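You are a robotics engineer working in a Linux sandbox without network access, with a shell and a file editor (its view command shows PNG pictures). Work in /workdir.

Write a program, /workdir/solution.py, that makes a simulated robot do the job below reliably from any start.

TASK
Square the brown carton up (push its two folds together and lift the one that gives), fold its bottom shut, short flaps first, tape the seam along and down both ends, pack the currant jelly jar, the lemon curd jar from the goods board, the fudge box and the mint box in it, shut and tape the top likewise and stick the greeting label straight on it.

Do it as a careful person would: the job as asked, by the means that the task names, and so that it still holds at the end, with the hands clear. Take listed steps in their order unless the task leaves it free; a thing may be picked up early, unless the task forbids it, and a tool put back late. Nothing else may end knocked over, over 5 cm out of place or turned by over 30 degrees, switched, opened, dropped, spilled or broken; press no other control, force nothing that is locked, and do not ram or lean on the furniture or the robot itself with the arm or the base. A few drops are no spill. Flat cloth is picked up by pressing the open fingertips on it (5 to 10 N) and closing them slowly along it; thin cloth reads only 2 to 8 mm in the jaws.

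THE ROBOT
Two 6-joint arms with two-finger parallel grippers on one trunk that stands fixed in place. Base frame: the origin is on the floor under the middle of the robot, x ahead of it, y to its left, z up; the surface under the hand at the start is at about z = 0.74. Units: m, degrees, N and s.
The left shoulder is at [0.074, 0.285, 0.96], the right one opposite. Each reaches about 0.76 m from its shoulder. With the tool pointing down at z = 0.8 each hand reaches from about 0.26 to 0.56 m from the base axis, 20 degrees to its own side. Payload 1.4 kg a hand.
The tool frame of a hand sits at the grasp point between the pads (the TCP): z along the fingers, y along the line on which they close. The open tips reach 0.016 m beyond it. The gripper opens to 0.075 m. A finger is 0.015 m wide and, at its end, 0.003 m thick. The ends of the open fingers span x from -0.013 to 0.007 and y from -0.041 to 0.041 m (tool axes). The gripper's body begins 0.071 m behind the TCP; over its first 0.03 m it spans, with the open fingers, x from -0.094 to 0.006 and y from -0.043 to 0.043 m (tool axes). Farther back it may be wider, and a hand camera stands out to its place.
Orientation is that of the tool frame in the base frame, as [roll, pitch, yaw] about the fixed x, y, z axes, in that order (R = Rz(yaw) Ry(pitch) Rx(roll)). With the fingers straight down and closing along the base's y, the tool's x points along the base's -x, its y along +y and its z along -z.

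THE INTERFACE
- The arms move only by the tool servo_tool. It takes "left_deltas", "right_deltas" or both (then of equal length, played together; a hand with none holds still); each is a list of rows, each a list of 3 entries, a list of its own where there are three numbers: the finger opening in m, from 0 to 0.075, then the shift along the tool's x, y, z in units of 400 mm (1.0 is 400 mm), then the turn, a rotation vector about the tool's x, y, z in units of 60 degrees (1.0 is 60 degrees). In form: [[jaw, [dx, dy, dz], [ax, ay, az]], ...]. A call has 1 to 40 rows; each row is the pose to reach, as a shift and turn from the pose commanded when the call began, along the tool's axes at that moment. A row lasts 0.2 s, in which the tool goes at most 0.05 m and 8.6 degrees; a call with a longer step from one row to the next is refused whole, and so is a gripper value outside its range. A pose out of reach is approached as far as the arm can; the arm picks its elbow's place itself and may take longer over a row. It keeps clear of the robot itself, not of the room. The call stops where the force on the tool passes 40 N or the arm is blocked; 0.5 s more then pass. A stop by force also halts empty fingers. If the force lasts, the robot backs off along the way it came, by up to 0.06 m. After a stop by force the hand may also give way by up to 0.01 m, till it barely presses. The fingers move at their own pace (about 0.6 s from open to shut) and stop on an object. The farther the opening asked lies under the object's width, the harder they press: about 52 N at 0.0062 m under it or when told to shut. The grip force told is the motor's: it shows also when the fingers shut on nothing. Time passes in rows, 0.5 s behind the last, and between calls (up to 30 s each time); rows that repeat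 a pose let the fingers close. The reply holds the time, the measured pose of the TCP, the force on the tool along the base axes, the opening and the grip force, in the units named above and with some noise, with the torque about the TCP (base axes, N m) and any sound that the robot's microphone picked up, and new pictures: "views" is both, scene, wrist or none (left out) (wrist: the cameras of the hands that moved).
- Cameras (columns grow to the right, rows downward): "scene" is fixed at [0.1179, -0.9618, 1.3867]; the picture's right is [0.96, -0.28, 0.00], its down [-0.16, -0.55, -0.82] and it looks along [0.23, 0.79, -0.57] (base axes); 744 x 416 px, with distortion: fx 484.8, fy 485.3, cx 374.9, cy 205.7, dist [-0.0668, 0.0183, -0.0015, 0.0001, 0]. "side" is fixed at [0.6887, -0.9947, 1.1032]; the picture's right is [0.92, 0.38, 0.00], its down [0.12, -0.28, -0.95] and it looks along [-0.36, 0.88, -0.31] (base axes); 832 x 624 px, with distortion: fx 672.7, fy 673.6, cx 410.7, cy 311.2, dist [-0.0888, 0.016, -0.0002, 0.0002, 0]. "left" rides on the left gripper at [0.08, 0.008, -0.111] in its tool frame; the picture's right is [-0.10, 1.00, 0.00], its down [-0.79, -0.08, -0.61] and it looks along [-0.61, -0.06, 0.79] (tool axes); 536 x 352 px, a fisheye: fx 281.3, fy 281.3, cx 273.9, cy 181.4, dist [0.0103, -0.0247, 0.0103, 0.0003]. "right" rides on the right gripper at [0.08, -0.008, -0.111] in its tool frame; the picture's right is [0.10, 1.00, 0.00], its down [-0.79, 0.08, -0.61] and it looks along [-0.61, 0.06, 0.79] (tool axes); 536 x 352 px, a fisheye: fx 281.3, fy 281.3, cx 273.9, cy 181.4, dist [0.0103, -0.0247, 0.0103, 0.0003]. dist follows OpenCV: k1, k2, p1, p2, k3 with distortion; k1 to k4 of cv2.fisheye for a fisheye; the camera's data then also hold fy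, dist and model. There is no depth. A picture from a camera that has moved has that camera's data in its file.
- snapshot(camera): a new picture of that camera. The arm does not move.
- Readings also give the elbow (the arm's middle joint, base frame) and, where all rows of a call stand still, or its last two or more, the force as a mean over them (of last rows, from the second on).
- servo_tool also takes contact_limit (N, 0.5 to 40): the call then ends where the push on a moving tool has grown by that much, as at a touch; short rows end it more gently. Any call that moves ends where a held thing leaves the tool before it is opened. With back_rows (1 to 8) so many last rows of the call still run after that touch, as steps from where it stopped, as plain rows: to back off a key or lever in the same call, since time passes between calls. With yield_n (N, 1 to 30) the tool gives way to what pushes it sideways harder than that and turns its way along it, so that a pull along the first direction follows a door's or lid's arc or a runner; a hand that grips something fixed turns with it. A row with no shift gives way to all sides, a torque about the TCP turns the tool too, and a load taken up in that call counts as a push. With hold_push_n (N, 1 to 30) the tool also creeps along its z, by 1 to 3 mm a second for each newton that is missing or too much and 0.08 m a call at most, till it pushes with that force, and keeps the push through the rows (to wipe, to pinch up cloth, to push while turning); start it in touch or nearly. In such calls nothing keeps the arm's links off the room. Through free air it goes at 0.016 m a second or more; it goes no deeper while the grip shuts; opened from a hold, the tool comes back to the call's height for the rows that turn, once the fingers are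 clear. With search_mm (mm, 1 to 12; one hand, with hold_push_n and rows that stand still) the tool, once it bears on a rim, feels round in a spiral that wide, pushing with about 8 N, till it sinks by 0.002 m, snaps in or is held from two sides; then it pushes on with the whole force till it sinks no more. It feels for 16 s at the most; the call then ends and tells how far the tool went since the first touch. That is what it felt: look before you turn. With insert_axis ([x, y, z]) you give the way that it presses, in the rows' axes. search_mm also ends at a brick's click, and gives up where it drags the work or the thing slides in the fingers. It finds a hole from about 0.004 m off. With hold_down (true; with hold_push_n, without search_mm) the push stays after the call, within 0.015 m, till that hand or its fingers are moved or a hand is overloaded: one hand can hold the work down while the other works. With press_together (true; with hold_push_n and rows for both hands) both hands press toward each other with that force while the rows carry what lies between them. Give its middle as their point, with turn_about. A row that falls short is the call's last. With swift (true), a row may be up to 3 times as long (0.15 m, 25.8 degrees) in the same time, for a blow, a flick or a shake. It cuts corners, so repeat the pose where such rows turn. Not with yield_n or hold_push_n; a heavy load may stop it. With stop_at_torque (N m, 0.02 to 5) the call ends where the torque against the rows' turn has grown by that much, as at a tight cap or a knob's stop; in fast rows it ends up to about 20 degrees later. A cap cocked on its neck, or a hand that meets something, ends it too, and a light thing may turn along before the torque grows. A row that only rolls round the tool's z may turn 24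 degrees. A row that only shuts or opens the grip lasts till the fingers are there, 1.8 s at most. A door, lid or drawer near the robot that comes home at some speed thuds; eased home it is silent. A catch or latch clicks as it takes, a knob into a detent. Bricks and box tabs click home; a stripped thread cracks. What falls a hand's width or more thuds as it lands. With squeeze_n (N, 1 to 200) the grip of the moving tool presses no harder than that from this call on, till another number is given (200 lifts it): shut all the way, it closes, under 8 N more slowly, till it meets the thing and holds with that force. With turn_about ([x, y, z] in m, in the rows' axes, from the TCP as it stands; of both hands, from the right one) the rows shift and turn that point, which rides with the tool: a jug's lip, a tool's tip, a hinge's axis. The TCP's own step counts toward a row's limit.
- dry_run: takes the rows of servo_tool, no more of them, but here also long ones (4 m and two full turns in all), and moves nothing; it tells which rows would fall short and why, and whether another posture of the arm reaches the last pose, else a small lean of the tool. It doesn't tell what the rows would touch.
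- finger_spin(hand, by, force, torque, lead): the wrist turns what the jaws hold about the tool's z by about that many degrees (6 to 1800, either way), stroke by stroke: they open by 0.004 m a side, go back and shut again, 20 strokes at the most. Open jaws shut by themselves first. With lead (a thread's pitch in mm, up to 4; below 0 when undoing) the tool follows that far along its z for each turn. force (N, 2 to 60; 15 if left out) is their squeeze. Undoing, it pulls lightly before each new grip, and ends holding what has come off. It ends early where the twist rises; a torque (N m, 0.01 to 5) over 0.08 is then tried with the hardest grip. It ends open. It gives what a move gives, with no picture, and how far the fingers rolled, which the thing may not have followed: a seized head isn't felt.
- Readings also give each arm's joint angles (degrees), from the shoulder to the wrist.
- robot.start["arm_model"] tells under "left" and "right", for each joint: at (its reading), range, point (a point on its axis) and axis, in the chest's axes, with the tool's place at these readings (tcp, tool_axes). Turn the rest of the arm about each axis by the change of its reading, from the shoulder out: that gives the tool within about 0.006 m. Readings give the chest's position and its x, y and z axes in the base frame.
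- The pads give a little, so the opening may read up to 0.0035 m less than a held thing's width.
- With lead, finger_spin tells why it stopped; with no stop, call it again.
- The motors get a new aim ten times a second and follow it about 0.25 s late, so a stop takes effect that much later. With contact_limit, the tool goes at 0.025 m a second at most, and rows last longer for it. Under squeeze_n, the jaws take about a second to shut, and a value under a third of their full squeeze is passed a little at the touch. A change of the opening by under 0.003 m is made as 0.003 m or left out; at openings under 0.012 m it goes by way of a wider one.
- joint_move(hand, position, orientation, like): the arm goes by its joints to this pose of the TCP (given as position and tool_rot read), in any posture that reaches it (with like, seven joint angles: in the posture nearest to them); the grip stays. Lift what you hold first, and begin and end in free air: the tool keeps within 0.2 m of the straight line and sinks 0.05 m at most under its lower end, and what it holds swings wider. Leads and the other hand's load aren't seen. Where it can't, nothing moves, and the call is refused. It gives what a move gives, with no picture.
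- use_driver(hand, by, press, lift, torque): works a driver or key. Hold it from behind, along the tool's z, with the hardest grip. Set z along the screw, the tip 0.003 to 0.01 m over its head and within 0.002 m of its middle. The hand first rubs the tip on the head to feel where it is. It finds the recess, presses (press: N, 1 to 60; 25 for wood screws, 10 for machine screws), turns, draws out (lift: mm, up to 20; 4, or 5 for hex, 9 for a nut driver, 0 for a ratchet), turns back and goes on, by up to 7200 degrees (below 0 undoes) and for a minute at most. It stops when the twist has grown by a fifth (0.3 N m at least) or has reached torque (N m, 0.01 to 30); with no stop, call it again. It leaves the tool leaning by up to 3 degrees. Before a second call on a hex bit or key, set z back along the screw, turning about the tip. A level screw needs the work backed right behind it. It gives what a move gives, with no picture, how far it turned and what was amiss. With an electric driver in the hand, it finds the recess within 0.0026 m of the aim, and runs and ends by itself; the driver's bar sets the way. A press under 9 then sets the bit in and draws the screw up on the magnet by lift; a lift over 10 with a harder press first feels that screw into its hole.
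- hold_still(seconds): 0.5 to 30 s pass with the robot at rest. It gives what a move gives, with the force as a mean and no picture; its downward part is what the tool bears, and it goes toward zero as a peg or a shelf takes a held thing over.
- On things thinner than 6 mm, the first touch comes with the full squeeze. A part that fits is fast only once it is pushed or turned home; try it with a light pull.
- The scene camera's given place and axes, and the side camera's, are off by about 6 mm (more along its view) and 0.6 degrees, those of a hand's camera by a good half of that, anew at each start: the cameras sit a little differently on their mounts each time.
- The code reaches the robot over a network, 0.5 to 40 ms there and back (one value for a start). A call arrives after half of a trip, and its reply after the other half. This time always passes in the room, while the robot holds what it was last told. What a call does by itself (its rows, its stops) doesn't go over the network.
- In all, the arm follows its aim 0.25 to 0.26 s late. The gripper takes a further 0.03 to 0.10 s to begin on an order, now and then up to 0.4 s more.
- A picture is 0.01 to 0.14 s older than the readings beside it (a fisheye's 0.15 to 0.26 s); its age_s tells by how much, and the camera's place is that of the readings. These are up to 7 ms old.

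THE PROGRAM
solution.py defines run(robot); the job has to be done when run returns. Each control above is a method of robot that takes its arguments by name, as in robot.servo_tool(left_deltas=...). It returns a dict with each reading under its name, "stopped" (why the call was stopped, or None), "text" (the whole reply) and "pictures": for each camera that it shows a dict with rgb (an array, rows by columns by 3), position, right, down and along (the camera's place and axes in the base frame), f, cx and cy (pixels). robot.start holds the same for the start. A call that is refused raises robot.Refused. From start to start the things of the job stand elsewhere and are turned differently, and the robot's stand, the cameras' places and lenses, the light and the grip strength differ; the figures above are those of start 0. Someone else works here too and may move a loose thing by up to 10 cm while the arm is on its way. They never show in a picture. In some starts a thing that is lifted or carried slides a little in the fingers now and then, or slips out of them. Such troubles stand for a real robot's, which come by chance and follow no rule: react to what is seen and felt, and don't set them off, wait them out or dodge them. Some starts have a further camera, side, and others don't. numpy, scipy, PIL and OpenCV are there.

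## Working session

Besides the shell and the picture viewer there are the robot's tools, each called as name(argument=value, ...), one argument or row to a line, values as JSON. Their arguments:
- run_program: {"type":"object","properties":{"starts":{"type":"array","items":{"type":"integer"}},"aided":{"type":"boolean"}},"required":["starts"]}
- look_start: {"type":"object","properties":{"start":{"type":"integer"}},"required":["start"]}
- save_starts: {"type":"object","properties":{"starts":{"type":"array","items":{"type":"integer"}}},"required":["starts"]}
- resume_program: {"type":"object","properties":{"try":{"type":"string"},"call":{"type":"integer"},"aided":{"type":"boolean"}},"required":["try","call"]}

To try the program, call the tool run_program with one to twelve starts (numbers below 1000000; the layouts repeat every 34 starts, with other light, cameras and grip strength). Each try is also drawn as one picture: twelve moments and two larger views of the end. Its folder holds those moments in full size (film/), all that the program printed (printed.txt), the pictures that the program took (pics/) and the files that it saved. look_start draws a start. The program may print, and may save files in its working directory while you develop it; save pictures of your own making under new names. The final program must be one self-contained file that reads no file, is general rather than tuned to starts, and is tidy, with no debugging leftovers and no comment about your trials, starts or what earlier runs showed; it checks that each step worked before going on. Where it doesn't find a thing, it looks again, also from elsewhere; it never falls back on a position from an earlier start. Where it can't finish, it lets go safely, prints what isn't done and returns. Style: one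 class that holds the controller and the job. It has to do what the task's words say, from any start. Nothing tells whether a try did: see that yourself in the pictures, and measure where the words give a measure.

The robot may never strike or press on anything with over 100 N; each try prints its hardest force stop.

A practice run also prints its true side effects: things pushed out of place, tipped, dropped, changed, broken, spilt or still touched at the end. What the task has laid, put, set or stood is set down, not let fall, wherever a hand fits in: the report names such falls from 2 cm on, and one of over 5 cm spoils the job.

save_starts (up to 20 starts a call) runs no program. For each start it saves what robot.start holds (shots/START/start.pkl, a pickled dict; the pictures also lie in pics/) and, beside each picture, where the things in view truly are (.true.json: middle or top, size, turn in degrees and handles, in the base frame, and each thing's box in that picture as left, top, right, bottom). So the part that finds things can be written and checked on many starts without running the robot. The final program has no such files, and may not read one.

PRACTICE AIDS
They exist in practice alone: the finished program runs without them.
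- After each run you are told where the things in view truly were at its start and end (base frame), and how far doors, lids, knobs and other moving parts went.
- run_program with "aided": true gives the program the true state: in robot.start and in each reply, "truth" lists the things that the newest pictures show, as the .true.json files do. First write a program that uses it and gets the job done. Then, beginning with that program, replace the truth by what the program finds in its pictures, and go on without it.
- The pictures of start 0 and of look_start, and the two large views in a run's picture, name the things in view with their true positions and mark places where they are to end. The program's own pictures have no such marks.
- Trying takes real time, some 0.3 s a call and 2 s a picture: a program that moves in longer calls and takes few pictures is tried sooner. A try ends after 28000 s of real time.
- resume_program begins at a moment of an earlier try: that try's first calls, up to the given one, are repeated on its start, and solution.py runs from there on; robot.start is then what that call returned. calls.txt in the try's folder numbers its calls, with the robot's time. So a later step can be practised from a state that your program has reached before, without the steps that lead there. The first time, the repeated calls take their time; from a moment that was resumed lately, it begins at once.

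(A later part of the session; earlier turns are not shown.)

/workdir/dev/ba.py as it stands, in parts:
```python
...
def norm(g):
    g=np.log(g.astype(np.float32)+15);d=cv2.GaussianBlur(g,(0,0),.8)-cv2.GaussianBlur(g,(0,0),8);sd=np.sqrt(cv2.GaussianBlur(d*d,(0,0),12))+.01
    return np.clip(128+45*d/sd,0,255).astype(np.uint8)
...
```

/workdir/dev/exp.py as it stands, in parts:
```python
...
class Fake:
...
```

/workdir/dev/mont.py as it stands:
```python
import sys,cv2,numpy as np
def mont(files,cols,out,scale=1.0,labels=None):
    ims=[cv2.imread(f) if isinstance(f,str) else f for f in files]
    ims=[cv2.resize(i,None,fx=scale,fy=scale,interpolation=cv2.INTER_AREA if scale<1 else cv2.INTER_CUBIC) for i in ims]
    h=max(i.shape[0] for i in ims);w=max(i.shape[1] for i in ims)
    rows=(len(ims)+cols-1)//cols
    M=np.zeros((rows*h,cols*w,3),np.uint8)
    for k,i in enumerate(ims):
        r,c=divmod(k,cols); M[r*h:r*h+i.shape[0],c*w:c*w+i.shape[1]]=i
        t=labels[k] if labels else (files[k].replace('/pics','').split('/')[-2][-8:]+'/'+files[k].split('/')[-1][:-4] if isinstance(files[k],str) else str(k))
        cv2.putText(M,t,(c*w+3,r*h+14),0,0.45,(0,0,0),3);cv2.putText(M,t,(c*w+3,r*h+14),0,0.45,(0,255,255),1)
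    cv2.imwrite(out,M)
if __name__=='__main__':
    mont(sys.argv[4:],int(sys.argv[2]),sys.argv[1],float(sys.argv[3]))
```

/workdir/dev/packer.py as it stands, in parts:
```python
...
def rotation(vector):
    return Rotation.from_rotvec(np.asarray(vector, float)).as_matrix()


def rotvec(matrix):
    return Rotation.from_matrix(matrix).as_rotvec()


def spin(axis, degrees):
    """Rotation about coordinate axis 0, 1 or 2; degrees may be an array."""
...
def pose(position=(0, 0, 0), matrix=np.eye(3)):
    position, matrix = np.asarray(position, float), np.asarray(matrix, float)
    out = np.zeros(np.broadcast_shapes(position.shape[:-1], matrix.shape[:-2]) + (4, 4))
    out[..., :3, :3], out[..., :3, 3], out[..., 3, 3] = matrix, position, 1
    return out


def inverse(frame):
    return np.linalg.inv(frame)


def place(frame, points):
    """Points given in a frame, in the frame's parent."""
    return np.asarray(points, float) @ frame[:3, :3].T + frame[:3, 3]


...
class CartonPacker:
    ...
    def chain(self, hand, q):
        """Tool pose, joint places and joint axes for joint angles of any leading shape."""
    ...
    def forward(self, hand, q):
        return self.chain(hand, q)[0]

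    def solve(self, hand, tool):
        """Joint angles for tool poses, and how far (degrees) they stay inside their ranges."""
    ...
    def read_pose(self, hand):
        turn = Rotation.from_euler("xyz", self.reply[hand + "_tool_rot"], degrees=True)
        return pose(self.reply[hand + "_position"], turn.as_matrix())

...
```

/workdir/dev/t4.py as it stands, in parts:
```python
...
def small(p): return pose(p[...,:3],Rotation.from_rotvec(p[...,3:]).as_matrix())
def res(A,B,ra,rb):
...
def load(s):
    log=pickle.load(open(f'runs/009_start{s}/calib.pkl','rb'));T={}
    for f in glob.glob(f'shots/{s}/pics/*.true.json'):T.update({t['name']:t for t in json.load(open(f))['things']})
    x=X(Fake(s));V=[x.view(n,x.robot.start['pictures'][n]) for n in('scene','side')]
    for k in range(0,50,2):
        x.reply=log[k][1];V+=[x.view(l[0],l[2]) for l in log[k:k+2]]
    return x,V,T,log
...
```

View /workdir/tmp/m1.png

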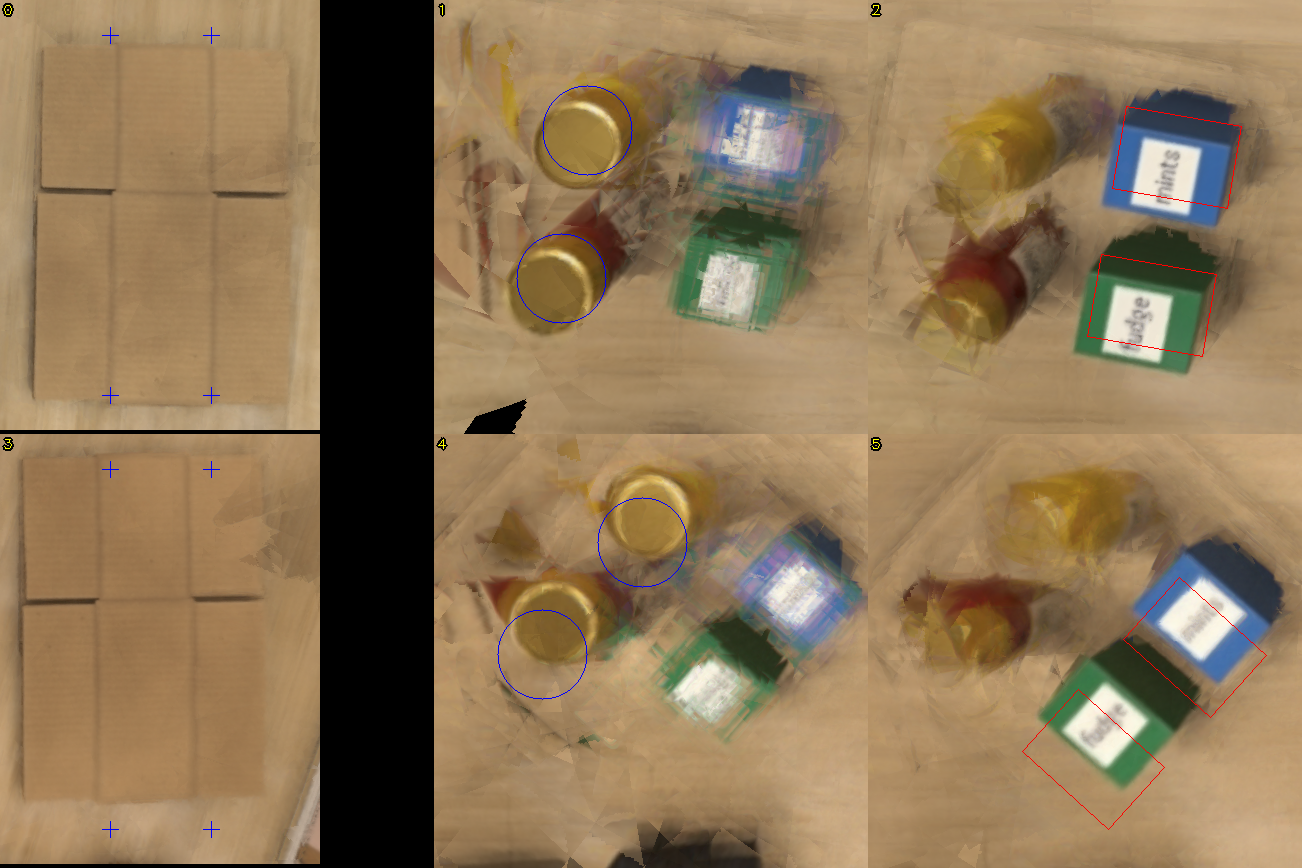

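```bash
cd /workdir; cat > dev/t6.py <<'E'
import sys;sys.path.insert(0,'/workdir/dev')
from t4 import *
LM={3:([(45,119),(47,213),(399,113),(402,209)],[(1117,122),(1232,140),(1219,226),(1102,206),(1090,270),(1202,290),(1187,374),(1075,353)],[(1127,106),(1242,127),(1227,208),(1113,188),(1102,254),(1216,274),(1202,356),(1088,336)],0),
12:([(20,98),(21,190),(365,99),(365,191)],[(1133,608),(1191,545),(1272,612),(1216,683),(1040,715),(1096,652),(1177,725),(1124,790)],[(1126,638),(1179,577),(1266,655),(1210,717),(1022,751),(1077,689),(1164,767),(1108,828)],434)}
out={}
for s in(3,12):
    x,V,T,log=load(s);F,cnt=pickle.load(open(f'tmp/free{s}.pkl','rb'))
    c=T['brown carton'];Fr=pose(np.r_[c['centre'][:2],.750],spin(2,c['yaw']));g=np.array(T['goods board']['centre'][:2])
    cp=lambda L:place(Fr,[(r*.001-.14,q*.001-.16,0) for r,q in L])[:,:2]
    bp=lambda L:np.array([g+[(r-LM[s][3])*.0006-.13,(q-868)*.0006-.13] for q,r in L])
    A=np.r_[cp(LM[s][0]),bp(LM[s][1])];B=np.r_[cp([(35,113),(35,207),(395,113),(395,207)]),bp(LM[s][2])]
    a=A[:,0]+1j*A[:,1];b=B[:,0]+1j*B[:,1];m=np.linalg.lstsq(np.c_[a,np.ones(len(a))],b,rcond=None)[0]
    print(s,'scale',abs(m[0]),np.degrees(np.angle(m[0])),(abs(a*m[0]+m[1]-b)*1000).round(1))
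    R=spin(2,np.degrees(np.angle(m[0])));G=F.copy();G[:,:3,:3]=R@F[:,:3,:3];G[:,:3,3]=abs(m[0])*(F[:,:3,3]-TABLE*UP)@R.T+[m[1].real,m[1].imag,TABLE]
    for k in(0,1):E=inverse(V[k].frame)@G[k];print(V[k].name,(E[:3,3]*1000).round(1),np.degrees(rotvec(E[:3,:3])).round(2))
    out[s]=G
    for h in HANDS:
        print(h)
        for v,f,n in zip(V,G,cnt):
            if v.name!=h:continue
            Tr=x.forward(h,v.read[h]);Tt=f@inverse(x.mount[h]);E=inverse(Tr)@Tt
            dq=np.degrees(x.solve(h,Tt)[0]-v.read[h])
            print(np.degrees(v.read[h]).round().astype(int),'tool',(E[:3,3]*1000).round(1),np.degrees(rotvec(E[:3,:3])).round(1),'dq',dq.round(1),n)
pickle.dump(out,open('tmp/truecams.pkl','wb'))
E
python3 dev/t6.py
```

```text
3 scale 1.0008697691428274 0.837264711756458 [3.2 3.8 2.7 1.4 0.3 2.9 2.5 1.4 0.5 0.9 0.8 1.2]
scene [-1.3  4.5  1.1] [-0.3   0.12  0.11]
side [ 1.  -2.2 -2.5] [0.24 0.25 0.1 ]
left
[-32   5 100  74  91 -32] tool [ 1.4 14.5 -1.9] [-0.9 -4.9  1.9] dq [-3.4 -2.9  2.  -3.7 -2.2 -5.3] 779
[ -7  21  99  55 117  52] tool [-0.5  5.7 -2.4] [ 4.2 -0.9 -0.2] dq [-1.2 -4.9  5.5 -5.4 -2.2 -3. ] 512
[ 15   3 121  45 105  44] tool [ 3.   0.3 -6.9] [ 3.8 -2.   0.7] dq [ 0.1 -4.8  3.9 -3.3 -1.4 -1.7] 717
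[-10  24  67  72  98  94] tool [  1.    1.8 -11.4] [4.3 1.9 1.6] dq [-0.4 -5.1  6.3 -5.6 -1.9 -2.5] 280
[  3 -45 134  48  90  84] tool [  2.9  -1.2 -16.7] [4.7 0.9 2. ] dq [-0.5 -5.5  1.1 -0.2 -1.8 -2.3] 1392
[  7 -19 150  19  86  57] tool [  2.6   0.1 -11.9] [ 4.4 -1.5  2.4] dq [-0.5 -6.8  3.4 -1.1 -1.5 -2.4] 925
[-12  -4 134  31  68  59] tool [  2.8   2.9 -10.5] [ 4.4 -0.9  3.9] dq [-1.5 -5.   3.8 -2.8 -2.2 -3.6] 1364
[-1 -2 99 58 86 19] tool [ -1.8   2.4 -10. ] [ 2.6 -3.8  2.2] dq [-1.2 -4.3  3.2 -3.3 -1.9 -2.9] 1975
[  0 -17 136  47  83 -69] tool [-2.6  7.9 -7.8] [-4.  -2.8  2.4] dq [-1.4 -4.   1.3 -1.9 -1.7 -3.1] 591
[ -9  10  89  61  77 -52] tool [-2.2  8.7 -9.8] [-2.7 -3.8  3.2] dq [-1.5 -3.2  2.5 -3.5 -2.  -3.5] 1552
[-18  12 110  69  76  27] tool [-2.8  7.2 -1. ] [ 3.7 -3.6  3.4] dq [-2.2 -4.2  4.  -4.2 -1.5 -4.4] 1105
[-16  24  99  67  75  61] tool [-2.3  5.8 -4.1] [ 5.  -0.8  3.1] dq [-1.6 -4.6  5.2 -5.1 -1.6 -3.5] 1007
[-30  -1 101  78  79   5] tool [-3.3 11.5 -5.1] [ 2.1 -4.5  2.9] dq [-3.5 -3.3  2.2 -2.8 -2.2 -5.6] 1531
[  0  17 130 -15  78  88] tool [  4.1  -3.1 -17. ] [4.3 1.1 3.1] dq [-0.5 -3.7  4.8 -5.3 -1.7 -2.5] 1065
[-24  28  84  67  77  71] tool [-2.8  4.6 -7.4] [4.8 0.3 3.2] dq [-1.5 -4.4  5.6 -5.2 -2.1 -3.7] 571
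[ 36  -8 113  69 114  70] tool [10.8 -1.5 -9.8] [3.9 0.1 0.1] dq [ 2.4 -3.8  2.2 -1.4 -1.1  0.9] 1078
[-19   5 103  66  81 -12] tool [-0.8  8.9 -5.5] [ 0.4 -4.8  2.8] dq [-2.4 -3.7  2.9 -3.4 -1.9 -4.4] 1406
[ 18  44  73  74 105 -34] tool [-3.3  1.4  2. ] [-1.2 -4.4  0.5] dq [-0.4 -3.8  5.6 -6.4 -1.4 -2. ] 527
[18 22 79 75 98 -6] tool [-1.6 -0.6 -2.9] [ 0.8 -4.3  1.3] dq [-0.2 -3.9  4.3 -4.6 -1.3 -2. ] 957
[-20  -4  95  71  75 -37] tool [ -1.3  10.4 -10.3] [-1.6 -4.5  3.3] dq [-2.9 -2.9  1.3 -2.3 -2.7 -4.8] 1312
[ 4 18 92 49 78  4] tool [-1.9  2.5 -8.2] [ 1.3 -4.2  2.9] dq [-0.9 -4.1  4.6 -4.6 -1.5 -2.8] 1399
[ 16  43  62  63  83 -26] tool [-2.8  2.6 -4.1] [-1.  -4.2  2.4] dq [-0.4 -4.5  6.9 -6.6 -1.2 -2.3] 930
[ 27  -7 103  75  87   6] tool [-0.6 -5.3 -3.4] [ 1.6 -4.3  2.2] dq [ 0.7 -3.8  2.3 -3.  -1.1 -1.3] 907
[ 17  -3 153 -12 137 -60] tool [  3.4   9.8 -10.9] [-2.  -2.8 -0.9] dq [ 0.3 -6.1  2.6 -0.9 -1.2 -2.1] 572
[ 21  -8 137  28 124 -45] tool [-0.6  4.8 -8.5] [-1.6 -3.4 -0.5] dq [ 0.1 -4.5  1.9 -1.6 -1.3 -1.8] 1175
right
[41 11 82 86 90 42] tool [-1.5 -3.3  4.1] [ 1.5 -0.1 -7.4] dq [ 0.8  1.2 -0.5  0.1  1.2 -6.6] 667
[ 12  13  94  67  86 -35] tool [-2.  -1.   2.1] [-0.7  1.2 -7.4] dq [ 1.   1.  -0.8  1.1  0.3 -6.6] 1190
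[ 21  10 120  45 126 -18] tool [-1.  -4.2  1.2] [-0.4  1.  -8.3] dq [ 0.1  1.3 -0.9  1.1  0.1 -7.3] 722
[ -6  19 102  36  92 -59] tool [-3.4  1.2  3.4] [-1.7  0.6 -7.5] dq [ 0.8  1.1 -0.9  1.6  0.1 -6.7] 829
[-23  -8 135  36  71  23] tool [ 6.9 -1.6  5.6] [ 0.2  0.6 -7.1] dq [ 1.9  0.   1.1 -1.1  0.5 -5.4] 535
[-22  18  78  69  78  57] tool [ 5.6 -6.8  4.6] [ 0.7  0.2 -7. ] dq [ 0.9 -0.3  1.3 -0.5  0.5 -6.3] 1656
[10 30 78 50 90 29] tool [ 2.2 -4.3  4. ] [ 0.9  0.6 -7.4] dq [ 0.5  1.  -0.8  0.7  0.7 -6.9] 996
[-12  24 115  -1  87  74] tool [ 6.2 -9.2  5.2] [ 1.2 -0.3 -7.4] dq [ 1.1  1.  -0.3  0.3  1.5 -6.6] 933
[ 46  -6 103  72 112  41] tool [-0.5 -4.3  4.1] [ 1.4  0.1 -8.2] dq [ 0.6  1.3 -0.1  0.1  1.2 -7.2] 1346
[ 19 -10 123  52  68  42] tool [ 0.6 -5.3  5.8] [ 1.1 -0.1 -7.3] dq [ 1.3  0.7  0.2 -0.8  1.2 -6.2] 519
[ 15  39  75  54  81 -48] tool [-1.7 -2.5  4.4] [-1.3  1.2 -7.4] dq [ 0.6  1.8 -2.3  2.2  0.3 -7.1] 712
[-10  21  90  79 103  50] tool [ 4.8 -2.4  1.7] [ 0.1 -0.  -7.8] dq [ 1.  -0.   0.7 -0.4 -0.1 -6.8] 639
[ 2 46 63 56 54 41] tool [ 0.2 -5.3  6.3] [ 0.8 -0.2 -6.4] dq [ 0.7  0.4 -0.  -0.5  1.  -5.9] 741
[ 31 -12 124  47  83 -28] tool [ 0.8 -4.4  4. ] [-0.3  1.5 -7.2] dq [ 0.6  1.5 -0.5  0.4  0.7 -6.8] 819
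[-36 -19 128  38  67  45] tool [ 8.4 -6.6  5.3] [ 0.3  0.4 -6.7] dq [ 1.8 -0.6  1.7 -1.2  1.  -5.3] 1543
[ -4   3 111  63 107  75] tool [ 3.1 -6.8  1.9] [ 0.7 -0.3 -7.7] dq [ 0.8  0.4  0.3  0.2  0.6 -6.6] 694
[ 31 -15 108  73 111  42] tool [ 1.3 -3.7  3.1] [ 1.1 -0.1 -8. ] dq [ 1.   0.8  0.3 -0.1  1.1 -6.7] 1323
[ 15  21  78  64  99 -38] tool [-2.2 -0.7  2.4] [-1.   1.2 -7.8] dq [ 0.7  1.4 -1.3  1.6  0.3 -6.9] 1532
[ -8 -10 138  33  86 -72] tool [-4.6  1.1  3.9] [-1.8  0.4 -7.4] dq [ 1.6  1.1 -0.2  0.8  0.4 -6.1] 1052
[ -8  -6 110  51  89 -36] tool [0.  1.6 3.1] [-1.2  0.8 -7.4] dq [ 1.   0.6  0.1  0.7  0.  -6.5] 1007
[ 19  37  75  67  87 -25] tool [-1.  -4.9  2.3] [-0.3  1.3 -7.2] dq [ 0.3  1.5 -1.8  1.5  0.3 -7. ] 836
[ 18  13  90  54 131 -43] tool [-3.9 -1.6  0.6] [-1.   0.8 -8.7] dq [ 0.6  1.5 -1.4  1.9  0.1 -6.9] 1264
[ 17   6 109  56  66 -53] tool [-0.7 -3.6  4.9] [-1.1  1.2 -7. ] dq [ 0.9  1.4 -0.7  0.7  0.5 -6.7] 385
[  3  43  50  80  79 -82] tool [-4.4 -2.   4.2] [-1.9  0.3 -7.2] dq [ 0.7  1.9 -2.7  2.7  0.3 -6.9] 754
[ 24  40  86  43 121 -64] tool [-1.2 -4.6  3.6] [-1.6  1.  -8.2] dq [-0.   2.  -2.5  2.7  0.3 -7.1] 642
12 scale 1.0283363041185976 -0.2237353994966854 [3.6 4.9 2.  1.4 3.9 1.7 4.6 2.8 2.3 3.9 2.6 2.5]
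scene [ 32.7   7.2 -17.7] [-0.09 -1.23  2.14]
side [ 20.8  -6.8 -12.9] [-0.31 -0.72  3.08]
left
[33 19 82 78 89 33] tool [ -8.7   2.9 -16.4] [-4.1  2.8 -3.2] dq [ -0.6   5.9 -11.4  10.    1.8   2.6] 458
[ -6  21  98  55 117  51] tool [ -2.9  -1.8 -18.6] [-4.5  0.3 -1. ] dq [ 2.   3.4 -8.3 10.3  2.5  5.3] 112
[ 15   3 121  45 105  44] tool [ -6.3   0.1 -13.7] [-4.6  1.7 -2.2] dq [ 0.6  3.1 -7.1  8.8  2.1  4.1] 428
[-10  24  67  72  98  94] tool [  7.8 -15.3  -6. ] [-4.5 -3.  -2.3] dq [  2.1  11.3 -21.1  15.    3.1   5.2] 68
[  3 -45 134  48  90  84] tool [ -1.7 -12.8  -2.2] [-4.9 -1.8 -3.1] dq [ 2.2  6.3 -7.1  5.7  3.5  5. ] 599
[  7 -19 151  19  86  57] tool [ -4.1  -4.7 -10.8] [-5.3  0.5 -3.5] dq [ 1.1  1.7 -6.2  9.3  2.8  4.3] 451
[-12  -4 133  32  68  59] tool [ 2.3 -9.3 -8.7] [-5.5 -0.3 -4.6] dq [ 2.   2.  -6.7  8.9  3.5  4.9] 549
[ 0 -2 99 58 86 19] tool [-7.4 -4.3 -8.7] [-4.   3.5 -3.5] dq [ 1.1  5.3 -9.2  8.5  2.9  4.3] 706
[  0 -17 136  48  83 -69] tool [  3.6   5.4 -17.8] [ 3.   4.  -3.6] dq [-0.2  3.9 -7.2  7.8  2.6  3.1] 122
[ -9  11  88  62  77 -52] tool [ -5.2   4.9 -10.7] [ 1.6  5.1 -3.7] dq [  0.9   6.  -11.2   9.6   3.2   3.7] 522
[-18  12 110  70  77  27] tool [  2.6  -7.9 -20.7] [-4.9  1.8 -4. ] dq [ 2.   3.1 -8.2  8.7  3.   5.1] 544
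[-16  24  99  67  76  61] tool [  3.2  -9.1 -14.5] [-5.3 -0.9 -4.4] dq [ 1.7  4.2 -9.5  9.4  2.8  5.1] 177
[-31   0 100  78  79   4] tool [ -2.7 -10.9 -20.9] [-4.1  3.7 -3.8] dq [ 2.9  4.8 -9.8  8.8  3.6  6. ] 747
[  0  17 130 -15  78  88] tool [-1.1 -3.8  4.9] [-5.1 -2.2 -4. ] dq [ 1.   0.8 -5.5  9.8  3.   3.8] 567
[-24  28  84  67  77  71] tool [  8.5 -10.4 -10.2] [-5.3 -2.  -4.2] dq [  2.4   5.1 -11.4  10.5   3.4   5.8] 72
[ 36  -9 113  69 114  71] tool [-13.7  -3.1 -12.7] [-4.3  0.1 -1.7] dq [-0.6  4.8 -8.1  7.5  1.2  2.9] 478
[-19   5 103  66  81 -12] tool [ -3.   -6.3 -20.3] [-2.9  4.6 -3.7] dq [ 2.2  3.6 -8.5  8.9  3.8  5.3] 662
[ 18  44  73  74 105 -34] tool [  3.6  10.  -17.7] [ 0.4  4.6 -2.1] dq [ -0.2   5.7 -12.5  11.    2.2   3.1] 79
[18 22 79 75 98 -6] tool [ -4.9   7.1 -14.8] [-1.7  4.7 -2.7] dq [ -0.2   6.3 -11.9  10.2   2.    3.2] 499
[-21  -4  94  72  75 -37] tool [ -9.   -0.2 -15. ] [-0.2  5.4 -4. ] dq [  1.9   5.8 -10.5   8.7   3.8   4.8] 678
[ 4 18 93 49 78  4] tool [-4.7  0.  -8.3] [-3.1  4.6 -4.2] dq [ 0.4  4.6 -9.2  9.5  2.7  3.7] 742
[ 16  43  61  63  82 -26] tool [ 1.2  5.4 -9.7] [-0.   5.3 -3.9] dq [ -0.3   7.3 -14.9  12.5   2.2   3.1] 373
[ 27  -7 104  75  87   6] tool [ -6.1   7.1 -20.8] [-2.5  4.3 -3.5] dq [-1.3  5.3 -9.4  8.6  1.8  2.1] 330
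[ 17  -3 153 -12 138 -59] tool [ 4.  13.2 -4.7] [1.4 2.4 0. ] dq [-0.5 -1.4 -4.4  9.1  1.   2.1] 292
[ 21  -8 137  28 124 -45] tool [  3.6  12.8 -10.8] [ 1.2  3.8 -0.8] dq [-0.3  2.  -6.2  8.2  1.6  2.9] 492
right
[24  4 96 80 90 24] tool [ -3.7 -12.2 -20.2] [-1.7  5.8 -0.6] dq [-4.5  4.5 -8.3  8.7 -3.6 -5.2] 536
[ 13  13  95  67  86 -35] tool [  7.5 -12.4 -14.6] [-5.8  2.3 -0.3] dq [-4.1  5.1 -9.2  9.8 -3.4 -4.9] 1048
[ 21   9 120  45 126 -18] tool [  7.  -10.4   0.5] [-5.2  3.  -3.4] dq [-3.5  1.6 -4.5  6.2 -4.2 -4.5] 901
[ -5  19 101  36  92 -59] tool [ 8.5 -6.   3.4] [-6.2  0.3 -0.6] dq [-2.7  4.7 -7.9  8.8 -3.8 -3.1] 1073
[-22  -8 135  36  71  23] tool [ -0.8   4.9 -10.7] [-0.2  5.5  1. ] dq [-1.2  4.  -6.2  8.  -2.6 -2.1] 491
[-22  19  77  70  78  57] tool [-1.7 10.2 -6.4] [3.1 5.  0.6] dq [ -0.5   8.2 -13.5  10.9  -2.5  -1.2] 1611
[10 30 78 50 90 29] tool [-2.1 -9.5 -3.7] [-0.3  6.4 -0.1] dq [-2.4  5.  -8.9  9.6 -4.  -2.6] 944
[-12  25 115  -1  87  74] tool [ 4.5 -5.   4.7] [ 4.9  4.1 -0.3] dq [-0.6  3.1 -6.1  9.  -2.9 -1.2] 959
[ 47  -6 103  72 112  42] tool [ -3.4 -17.9 -10.1] [-0.5  6.2 -1.9] dq [-5.2  1.8 -5.2  6.3 -5.2 -5.8] 1016
[ 19 -11 123  52  68  42] tool [ -5.3  -3.1 -22.6] [0.1 5.6 1.2] dq [-5.1  4.1 -6.8  9.9 -4.5 -6.3] 598
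[ 15  39  74  54  82 -48] tool [ 13.3 -10.   -5.6] [-6.1  0.7  0.2] dq [ -3.4   5.3 -10.   10.5  -3.9  -4. ] 562
[-10  21  90  79 103  50] tool [ -2.1   5.7 -15.3] [ 1.7  5.7 -1.9] dq [ -0.6   6.6 -10.7   9.2  -3.1  -1.5] 724
[ 2 45 64 55 53 41] tool [ -9.2  -3.  -14.9] [0.2 4.8 2.9] dq [ -2.5   7.5 -14.2  13.6  -3.4  -3.4] 531
[ 31 -12 124  47  83 -28] tool [ 13.6 -13.7 -15.7] [-5.4  2.1  0.5] dq [-7.2  2.6 -5.2  8.6 -5.6 -7.3] 595
[-36 -19 129  38  67  45] tool [ 2.2  8.2 -1.9] [2.2 4.9 1.1] dq [ 0.5  4.9 -6.   6.4 -1.6 -0.7] 1523
[ -4   3 111  63 107  75] tool [ -0.3   5.3 -10.2] [ 4.2  4.7 -1.9] dq [-1.2  5.7 -8.4  7.9 -3.4 -1.7] 840
[ 31 -15 108  73 111  42] tool [ -5.3 -12.2  -8.7] [-0.1  6.3 -1.9] dq [-5.3  3.3 -5.8  5.9 -5.2 -5.8] 1162
[ 15  21  77  64  99 -38] tool [  8.9 -12.6  -1.3] [-6.1  1.9 -1.2] dq [ -3.5   5.6 -10.1   9.5  -4.3  -4. ] 1690
[ -8 -11 138  33  86 -72] tool [ 8.  -6.3 -4.6] [-5.9 -1.1 -0.2] dq [-4.2  4.6 -6.6  7.8 -3.8 -4.9] 1153
[ -8  -6 110  51  89 -36] tool [ 3.1 -9.2 -2.8] [-5.4  2.8 -0.3] dq [-3.3  5.3 -7.2  7.6 -3.8 -3.6] 967
[ 19  37  75  67  87 -25] tool [  8.9 -14.8 -11.7] [-5.4  2.9 -0.2] dq [-3.7  4.9 -9.7 10.2 -3.5 -4.4] 693
[ 18  12  90  54 130 -44] tool [ 3.7 -7.6 10.6] [-5.8  0.8 -3.9] dq [-3.1  4.  -7.   6.7 -4.7 -3.8] 1429
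[ 17   6 109  56  66 -53] tool [ 11.5  -9.5 -17.4] [-5.5 -0.2  1.3] dq [-5.4  4.9 -7.4 10.1 -3.7 -6.9] 393
[  3  43  49  80  79 -82] tool [15.4 -9.3 -2.2] [-5.4 -2.5  0.3] dq [ -3.2  18.8 -35.7  22.7  -3.4  -4. ] 629
[ 24  40  87  43 120 -65] tool [13.5 -4.1  8.6] [-6.1 -1.6 -2.9] dq [-3.3  2.5 -6.2  7.6 -4.4 -3.9] 561
```

```bash
cd /workdir; cat > dev/t7.py <<'E'
import sys;sys.path.insert(0,'/workdir/dev')
from t4 import *
from scipy.sparse.csgraph import connected_components
def tracks(F,i,j,ra,rb,tol=.004):
    k,z,P=res(F[i],F[j],ra,rb);ok=(abs(k)<tol)&(P[:,2]>.72)&(P[:,2]<1.05)&(abs(P[:,:2]-[.5,-.1]).max(1)<.8)
    key=np.r_[np.c_[i,ra][ok],np.c_[j,rb][ok]];u,inv=np.unique(key.round(9),axis=0,return_inverse=True);n=ok.sum()
    m,lab=connected_components(sp.coo_matrix((np.ones(n),(inv[:n],inv[n:])),shape=(len(u),)*2),directed=False)
    return u[:,0].astype(int),u[:,1:],lab
def triang(F,v,r,lab,w):
    d=np.einsum('nij,nj->ni',F[v,:3,:3],r);M=(np.eye(3)-d[:,:,None]*d[:,None])*w[:,None,None];m=lab.max()+1
    A=np.zeros((m,3,3));b=np.zeros((m,3));np.add.at(A,lab,M);np.add.at(b,lab,np.einsum('nij,nj->ni',M,F[v,:3,3]))
    return np.linalg.solve(A+1e-9*np.eye(3),b[...,None])[...,0]
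def skewm(v):
    S=np.zeros(v.shape+(3,));S[:,0,1],S[:,0,2],S[:,1,2]=-v[:,2],v[:,1],-v[:,0];return S-S.transpose(0,2,1)
def reduced(F,v,r,lab,P,sc,plane=None):
    "normal equations in the cameras (shift, world turn), points eliminated"
    d=np.einsum('nij,nj->ni',F[v,:3,:3],r);to=P[lab]-F[v,:3,3];L=np.linalg.norm(to,axis=1);u=to/L[:,None];e=u-d
    err=np.linalg.norm(e,axis=1);w=1/(1+(err/sc)**2)**2/.001**2
    M=(np.eye(3)-u[:,:,None]*u[:,None]);Jp=M/L[:,None,None];Jc=np.concatenate([-Jp,skewm(d)],2)
    m=len(P);n=len(F);A=np.zeros((m,3,3));g=np.zeros((m,3));np.add.at(A,lab,w[:,None,None]*Jp.transpose(0,2,1)@Jp);np.add.at(g,lab,w[:,None]*np.einsum('nij,ni->nj',Jp,e))
    A+=np.eye(3)*100
    if plane is not None:A[:,2,2]+=plane;g[:,2]+=plane*(P[:,2]-TABLE)
    Ai=np.linalg.inv(A);Lc=np.linalg.cholesky(Ai)
    W=w[:,None,None]*Jc.transpose(0,2,1)@Jp@Lc[lab]
    rows=(6*v[:,None,None]+np.arange(6)[:,None]+0*np.arange(3)).ravel();cols=(3*lab[:,None,None]+np.arange(3)+0*np.arange(6)[:,None]).ravel()
    W=sp.csr_matrix((W.ravel(),(rows,cols)),shape=(6*n,3*m));gl=np.einsum('nij,ni->nj',Lc,g).ravel()
    U=np.zeros((n,6,6));b=np.zeros((n,6));np.add.at(U,v,w[:,None,None]*Jc.transpose(0,2,1)@Jc);np.add.at(b,v,w[:,None]*np.einsum('nij,ni->nj',Jc,e))
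    from scipy.linalg import block_diag
    H=block_diag(*U)-(W@W.T).toarray();b=b.ravel()-W@gl
    back=lambda dx:-np.einsum('nij,nj->ni',Lc,(gl+W.T@dx).reshape(-1,3))
    return H,b,back,err,Ai
def upd(F,dx):
    F=F.copy();dx=dx.reshape(-1,6);F[:,:3,3]+=dx[:,:3];F[:,:3,:3]=Rotation.from_rotvec(dx[:,3:]).as_matrix()@F[:,:3,:3];return F
if __name__=='__main__':
  for s in(3,12):
    x,V,T,log=load(s);F,_=pickle.load(open(f'tmp/free{s}.pkl','rb'));M=pickle.load(open(f'tmp/match{s}_50.pkl','rb'))
    v,r,lab=tracks(F,*M);print(len(v),lab.max(),np.bincount(np.bincount(lab))[:15])
    P=triang(F,v,r,lab,np.ones(len(v)))
    for it,sc in enumerate((.03,.03,.02,.02,.01,.01,.007,.005,.005,.004,.003,.003,.003,.003,.003,.003)):
        H,b,back,err,Ai=reduced(F,v,r,lab,P,sc);dx=-np.linalg.solve(H+np.eye(len(b))*300,b);F=upd(F,dx);P=P+back(dx)
        print(sc,np.median(err).round(5),(err<.003).sum(),abs(dx).max().round(4))
    good=(np.sqrt(Ai[:,2,2])<.0015)&(np.bincount(lab,err<.002)>=3)
    Q=P[good];best=0
    rng=np.random.default_rng(0);low=Q[Q[:,2]<.775]
    for _ in range(3000):
        t=low[rng.choice(len(low),3,False)];c=np.linalg.solve(np.c_[t[:,:2],np.ones(3)],t[:,2]);n=abs(np.c_[low[:,:2],np.ones(len(low))]@c-low[:,2])<.001
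        if n.sum()>best:best=n.sum();I=n
    c=np.linalg.lstsq(np.c_[low[I,:2],np.ones(best)],low[I,2],rcond=None)[0];print('plane',c,best,len(low))
    R=rotation([-c[1],c[0],0]);G=pose([.5,-.1,TABLE])@pose(matrix=R)@pose([-.5,.1,-c@[.5,-.1,1]]);F=G@F;P=place(G,P)
    print(np.histogram(P[good,2],np.arange(.7305,.83,.001))[0])
    cnt=np.bincount(v[err<.002]);pickle.dump((F,cnt),open(f'tmp/freeb{s}.pkl','wb'));pickle.dump((v,r,lab,P,err),open(f'tmp/tracks{s}.pkl','wb'))
E
time python3 dev/t7.py; sed -i 's/tmp\/free{s}/tmp\/freeb{s}/' dev/t5.py dev/t6.py; python3 dev/t5.py 2>/dev/null
```

```text
15642 4070 [   0    0 2064  701  370  236  161  111  105   61   68   38   38   29   22]
0.03 0.00115 12886 0.0171
0.03 0.00111 13106 0.0045
0.02 0.0011 13265 0.0008
0.02 0.00109 13363 0.0017
0.01 0.00108 13396 0.0013
0.01 0.00105 13514 0.0003
0.007 0.00105 13551 0.0015
0.005 0.00102 13622 0.0011
0.005 0.00098 13614 0.0005
0.004 0.00097 13639 0.0004
0.003 0.00093 13605 0.0007
0.003 0.00088 13528 0.0002
0.003 0.00086 13472 0.0002
0.003 0.00084 13438 0.0001
0.003 0.00084 13400 0.0001
0.003 0.00083 13388 0.0001
plane [0.0098 0.0004 0.7353] 380 749
[  0   0   0   1   4   8  13  36 120 248  90  31  12  13   9  13  16  14  11  16  14  25  16   4   6   1   2   4   1   3   1   0   2   2   0   1   1   3   4   1   1   1
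   2   1   4  10   4   0   1   6   5   4   2   3   5   4   3   3  17  20  12   8   7   4   5   1   4   5   2   4   1   3   1   0   2   2   2   1   0   3   0   3  10  12
  11   8   9   7   5   0   5   9   4   1   1   1   1   1   2]
10981 3088 [   0    0 1674  500  283  169  122   95   66   46   27   24   14   14   13]
0.03 0.00118 9019 0.0488
0.03 0.00115 9177 0.0146
0.02 0.00114 9264 0.0095
0.02 0.00113 9340 0.0059
0.01 0.00112 9384 0.0124
0.01 0.00108 9463 0.0059
0.007 0.00107 9496 0.0026
0.005 0.00103 9520 0.0017
0.005 0.00098 9543 0.0011
0.004 0.00097 9559 0.0019
0.003 0.00094 9543 0.0034
0.003 0.00088 9473 0.002
0.003 0.00085 9426 0.0017
0.003 0.00083 9396 0.0013
0.003 0.00082 9380 0.0009
0.003 0.00082 9375 0.0006
plane [-0.0383  0.0104  0.7579] 142 429
[ 0  0  1  1  1  1  4 12 56 78 44 25 12 13  9  3  7 14  4 13 21 30  9  7  0  3  6  4  4  1  0  1  0  1  1  2  2  4  2  0  1  1  4  1  8  2  2  1  1  4  3  2  2  3  5  2
  5  9 15  4  6  6  2  2  2  0  3  0  0  2  0  3  1  1  2  1  2  2  2  3  2  2  9  6 13  4  6  0  3  5  4  1  0  0  2  2  1  4  3]
real	0m3.577s
user	0m3.577s
sys	0m0.178s
```

View /workdir/tmp/m1.png

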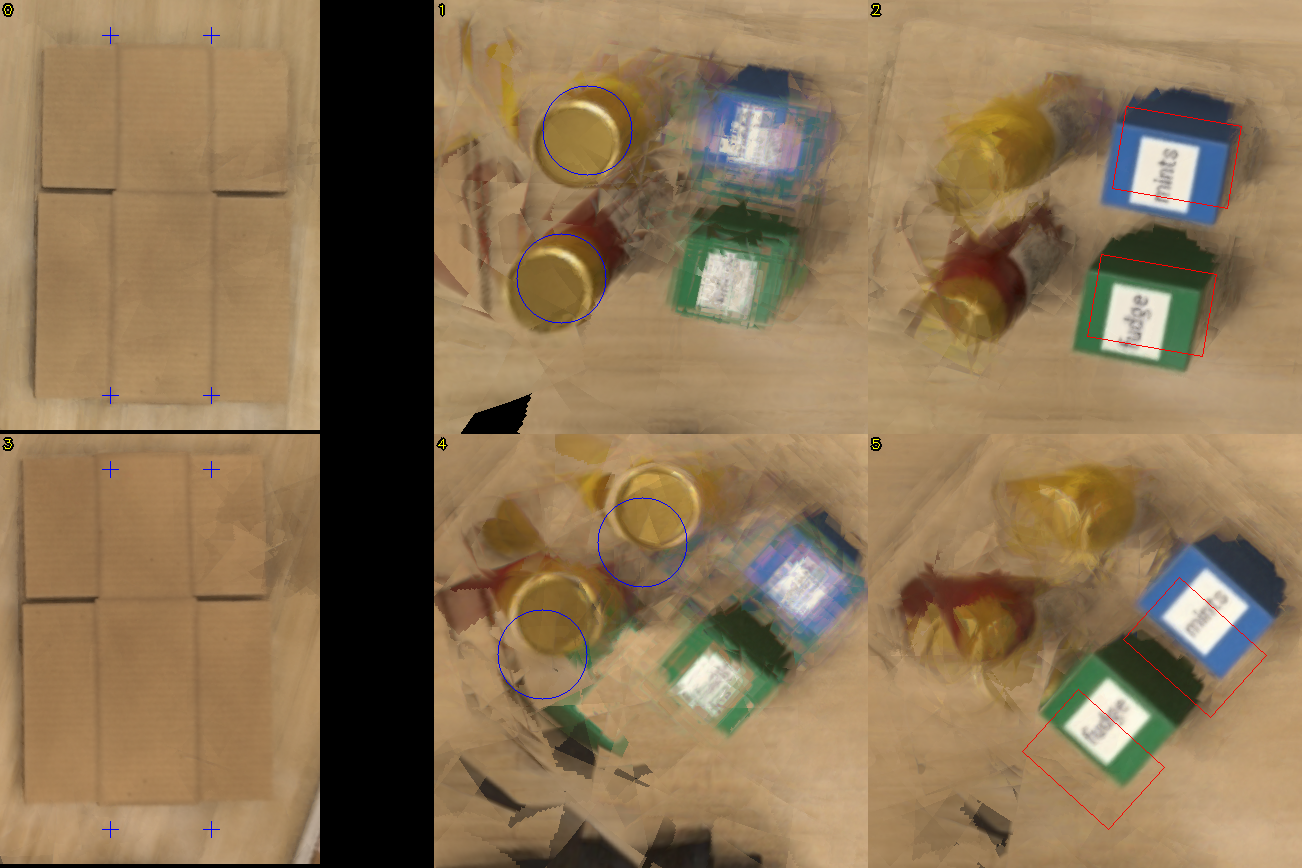

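```bash
cd /workdir; cat > dev/t8.py <<'E'
import sys;sys.path.insert(0,'/workdir/dev')
from t7 import *
def gravity(x,h,q):
    T,pl,tu=x.chain(h,q);c=[(pl[1]+pl[2])/2,(pl[2]+pl[3])/2,pl[4],place(T,[-.03,0,-.1])];m=[1.2,1.,.6,.8];first=[1,2,3,5]
    return np.array([sum(mm*np.cross(cc-pl[j],[0,0,-9.81])@tu[j] for cc,mm,f in zip(c,m,first) if f>=j) for j in range(6)])
def run(s,terms,show=False):
    x,V,T,log=DATA[s];F,cnt=pickle.load(open(f'tmp/freeb{s}.pkl','rb'));v,r,lab,P,err=pickle.load(open(f'tmp/tracks{s}.pkl','rb'))
    H=reduced(F,v,r,lab,P,.003)[0]
    Q={h:np.array([w.read[h] for w in V if w.name==h]) for h in HANDS};I={h:[k for k,w in enumerate(V) if w.name==h] for h in HANDS}
    TQ={h:np.array([gravity(x,h,q) for q in Q[h]]) for h in HANDS}
    DIR={h:np.sign(np.diff(np.vstack([x.solve(h,X(Fake(s)).read_pose(h))[0],Q[h]]),axis=0)) for h in HANDS}
    sig={'off':np.radians([3,3,3,5,5,7]),'mount':np.r_[[.004]*3,[.005]*3],'sag':np.radians([1e-3,.5,.5,2,2,2]),'back':np.radians([1e-3,.5,.5,.5,.5,.5]),'dir':np.radians([.5]*6),'gain':np.ones(6)*.03,'base':np.r_[[.005]*3,[.01]*3],'tcp':np.r_[[1e-6]*3,[.07]*3],'quad':np.ones(6)*.03}
    sp_=np.r_[[.03]*3,[.05]*3,.05,np.tile(np.concatenate([sig[t] for t in terms]),2)]
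    def model(z):
        p=z*sp_;G=F.copy();R=rotation(p[3:6]);c=np.array([.5,-.1,.74]);G[:,:3,:3]=R@F[:,:3,:3];G[:,:3,3]=c+p[:3]+(1+p[6])*(F[:,:3,3]-c)@R.T
        M=G.copy();ps=p[7:].reshape(2,-1,6);o={}
        for h,pp in zip(HANDS,ps):
            d=dict(zip(terms,pp));z6=np.zeros(6);g=lambda k:d.get(k,z6);qc=Q[h]-np.radians([0,0,100,50,90,0])
            q=Q[h]+g('off')+g('sag')*TQ[h]+g('back')*np.tanh(TQ[h]/.05)+g('dir')*DIR[h]+g('gain')*qc+g('quad')*qc**2
            B=pose(x.base[h]+[0,0,.9]);M[I[h]]=B@small(g('base'))@inverse(B)@x.forward(h,q)@small(g('tcp'))@x.mount[h]@small(g('mount'));o[h]=d
        e=np.c_[M[:,:3,3]-G[:,:3,3],rotvec(M[:,:3,:3]@G[:,:3,:3].transpose(0,2,1))]
        return e,G,o,p
    n=len(F);S=np.linalg.inv(H+np.eye(6*n)*3000)+np.diag(np.r_[[1]*12,np.tile([.0005**2]*3+[.0015**2]*3,n-2)]);Wt=np.linalg.cholesky(np.linalg.inv(S)).T
    f=lambda z:np.r_[Wt@model(z)[0].ravel(),z]
    z=least_squares(f,np.zeros(len(sp_))).x;e,G,o,p=model(z)
    print(s,terms,'chi2 %.0f'%(f(z)**2).sum(),'rms mm',(e[2:,:3].std(0)*1000).round(1),'deg',np.degrees(e[2:,3:].std(0)).round(2),'gauge',(p[:3]*1000).round(1),np.degrees(p[3:6]).round(2),p[6].round(4))
    if show:
        for h in HANDS:
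            for t in terms:print('    ',h,t,np.r_[o[h][t][:3]*1000,np.degrees(o[h][t][3:])].round(2) if t in('mount','base','tcp') else np.degrees(o[h][t]).round(2))
        for k in(0,1):E=inverse(V[k].frame)@G[k];print('    ',V[k].name,(E[:3,3]*1000).round(1),np.degrees(rotvec(E[:3,:3])).round(2))
    return e,I,Q
DATA={s:load(s) for s in(3,12)}
if __name__=='__main__':
  for s in(3,12):
    run(s,['off','mount'],1)
    for t in('sag','back','dir','gain','base','tcp'):run(s,['off','mount',t])
    run(s,['off','mount','sag','back','dir','gain','base','tcp'],1)
E
time python3 dev/t8.py
```

```text
3 ['off', 'mount'] chi2 824 rms mm [0.8 1.8 0.9] deg [0.23 0.18 0.16] gauge [ -5.1 -13.4  -6.6] [-0.11  0.81 -1.41] 0.0088
     left off [ 1.89  0.83 -0.56 -4.13 -1.77 -2.21]
     left mount [ 3.84 -0.51 -3.01  0.13  0.12  0.04]
     right off [-2.06  0.73  0.34  1.08  0.7  -7.46]
     right mount [-0.2  -2.49  1.8  -0.55  0.41  0.3 ]
     scene [ 1.9 12.7 -4.8] [-0.83  0.62  2.27]
     side [-16.   -2.7 -18.2] [-0.43  2.31  1.01]
3 ['off', 'mount', 'sag'] chi2 572 rms mm [0.7 1.7 0.8] deg [0.22 0.12 0.15] gauge [ -6.8 -13.1 -10.1] [-0.08  1.14 -1.39] 0.0096
3 ['off', 'mount', 'back'] chi2 656 rms mm [0.8 1.7 0.9] deg [0.2  0.14 0.15] gauge [ -5.6 -13.2  -8.7] [-0.1   0.98 -1.39] 0.0091
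3 ['off', 'mount', 'dir'] chi2 592 rms mm [0.7 1.6 0.8] deg [0.22 0.17 0.1 ] gauge [ -5.3 -13.6  -6.7] [-0.12  0.89 -1.43] 0.0078
3 ['off', 'mount', 'gain'] chi2 574 rms mm [0.7 1.5 0.7] deg [0.21 0.17 0.12] gauge [ -5.8 -13.7  -9.3] [-0.09  1.12 -1.46] 0.0105
3 ['off', 'mount', 'base'] chi2 607 rms mm [0.4 1.4 0.8] deg [0.19 0.16 0.14] gauge [ -5.3 -11.9  -3.9] [-0.14  0.61 -1.32] 0.0035
3 ['off', 'mount', 'tcp'] chi2 816 rms mm [0.8 1.8 0.9] deg [0.23 0.18 0.16] gauge [ -5.1 -13.4  -6.6] [-0.11  0.82 -1.41] 0.0088
3 ['off', 'mount', 'sag', 'back', 'dir', 'gain', 'base', 'tcp'] chi2 161 rms mm [0.3 1.1 0.6] deg [0.16 0.07 0.05] gauge [ -6.4 -11.2  -7.5] [-0.11  0.97 -1.24] 0.0048
     left off [ 1.51  0.46 -0.4  -4.49 -1.82 -3.6 ]
     left mount [ 3.06 -1.62 -1.7   0.02  0.04 -0.  ]
     left sag [0.   0.05 0.02 0.33 0.51 0.39]
     left back [ 0.   -0.07 -0.01  0.06  0.07 -0.08]
     left dir [-0.14 -0.04 -0.03 -0.01 -0.03 -0.02]
     left gain [-0.02  0.    0.18  0.12 -0.07 -0.03]
     left base [-1.66 -2.26  1.88  0.06  0.22 -0.06]
     left tcp [ 0.    0.   -0.   -0.07  0.22 -1.31]
     right off [-1.99  0.06  0.89  1.22  0.53 -5.88]
     right mount [-0.4  -1.46  2.46  0.01  0.   -0.01]
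     right sag [ 0.    0.13 -0.13  0.54 -0.34 -0.68]
     right back [0.   0.   0.02 0.09 0.08 0.07]
     right dir [-0.13 -0.03 -0.02 -0.02 -0.04 -0.04]
     right gain [ 0.   -0.5   0.18  0.27 -0.42  0.01]
     right base [ 1.84  2.57 -1.67 -0.24 -0.25 -0.07]
     right tcp [ 0.    0.    0.   -0.59 -0.52 -1.68]
     scene [ 3.6 10.9  1.1] [-0.91  0.42  2.2 ]
     side [-15.2  -2.9 -13.1] [-0.53  2.12  1.1 ]
12 ['off', 'mount'] chi2 1294 rms mm [1.5 2.9 2.9] deg [0.66 0.48 0.22] gauge [  8.4 -10.5   3.7] [-0.02  0.21 -0.35] 0.0168
     left off [ 0.64 -0.61  0.47  2.6   2.04  3.75]
     left mount [ 0.86  2.41 -7.74 -0.03  0.1   0.06]
     right off [-0.87 -0.11  0.36  3.04 -2.54 -1.34]
     right mount [  0.68   2.88 -12.     0.07  -0.    -0.01]
     scene [-14.3  -1.3  -4.2] [-0.27  0.43  0.63]
     side [-11.4  -1.6   4.2] [ 0.06 -0.23  0.57]
12 ['off', 'mount', 'sag'] chi2 945 rms mm [1.5 2.8 2.9] deg [0.57 0.47 0.19] gauge [ 6.1 -9.3  0.2] [ 0.02  0.52 -0.27] 0.0164
12 ['off', 'mount', 'back'] chi2 1142 rms mm [1.5 2.9 3. ] deg [0.59 0.47 0.21] gauge [  7.7 -10.5   1.3] [-0.04  0.39 -0.34] 0.0166
12 ['off', 'mount', 'dir'] chi2 1070 rms mm [1.5 2.9 3. ] deg [0.64 0.47 0.16] gauge [  8.1 -10.4   3.7] [-0.06  0.28 -0.33] 0.0155
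12 ['off', 'mount', 'gain'] chi2 947 rms mm [1.4 2.7 3. ] deg [0.58 0.46 0.16] gauge [ 5.5 -9.4  2.6] [-0.01  0.52 -0.26] 0.0129
12 ['off', 'mount', 'base'] chi2 1209 rms mm [1.5 2.9 3. ] deg [0.66 0.47 0.19] gauge [  8.7 -19.3   7.1] [-0.2  -0.33 -1.37] 0.0228
12 ['off', 'mount', 'tcp'] chi2 1294 rms mm [1.5 2.9 2.9] deg [0.66 0.48 0.22] gauge [  8.4 -10.5   3.7] [-0.02  0.21 -0.35] 0.0168
12 ['off', 'mount', 'sag', 'back', 'dir', 'gain', 'base', 'tcp'] chi2 616 rms mm [1.3 2.6 2.9] deg [0.53 0.46 0.12] gauge [  7.2 -18.    3. ] [-0.27  0.   -1.25] 0.0215
     left off [ 1.52  0.49 -3.44  2.42  2.02  2.69]
     left mount [-0.08  0.27 -5.73 -0.    0.   -0.  ]
     left sag [-0.   -0.26  0.89 -0.19  0.95  0.6 ]
     left back [ 0.    0.31 -0.1   0.05  0.15 -0.  ]
     left dir [-0.09 -0.06  0.05 -0.   -0.1   0.02]
     left gain [ 0.07  3.07  0.44 -0.24 -0.08  0.05]
     left base [ 4.51  2.31  0.88 -0.53 -0.64 -0.06]
     left tcp [ 0.    0.   -0.   -0.25  0.12 -1.01]
     right off [-1.61 -0.26  0.53  2.97 -2.53 -1.03]
     right mount [  0.46   1.9  -11.69  -0.02   0.01  -0.  ]
     right sag [-0.    0.06 -0.04  0.33 -0.48  0.19]
     right back [ 0.   -0.01  0.01  0.1   0.09  0.04]
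     right dir [-0.16 -0.06 -0.02 -0.03 -0.01  0.01]
     right gain [ 0.12 -0.14 -0.13  0.01 -0.45  0.  ]
     right base [-4.71 -1.81 -0.96 -0.16 -0.59 -0.06]
     right tcp [ 0.   -0.   -0.    0.04  0.11 -0.25]
     scene [-29.5   0.1 -13.7] [-0.47  1.27  1.04]
     side [-32.   -3.8  -8.6] [-0.1   0.7   0.47]
real	0m8.050s
user	0m13.955s
sys	0m0.309s
```

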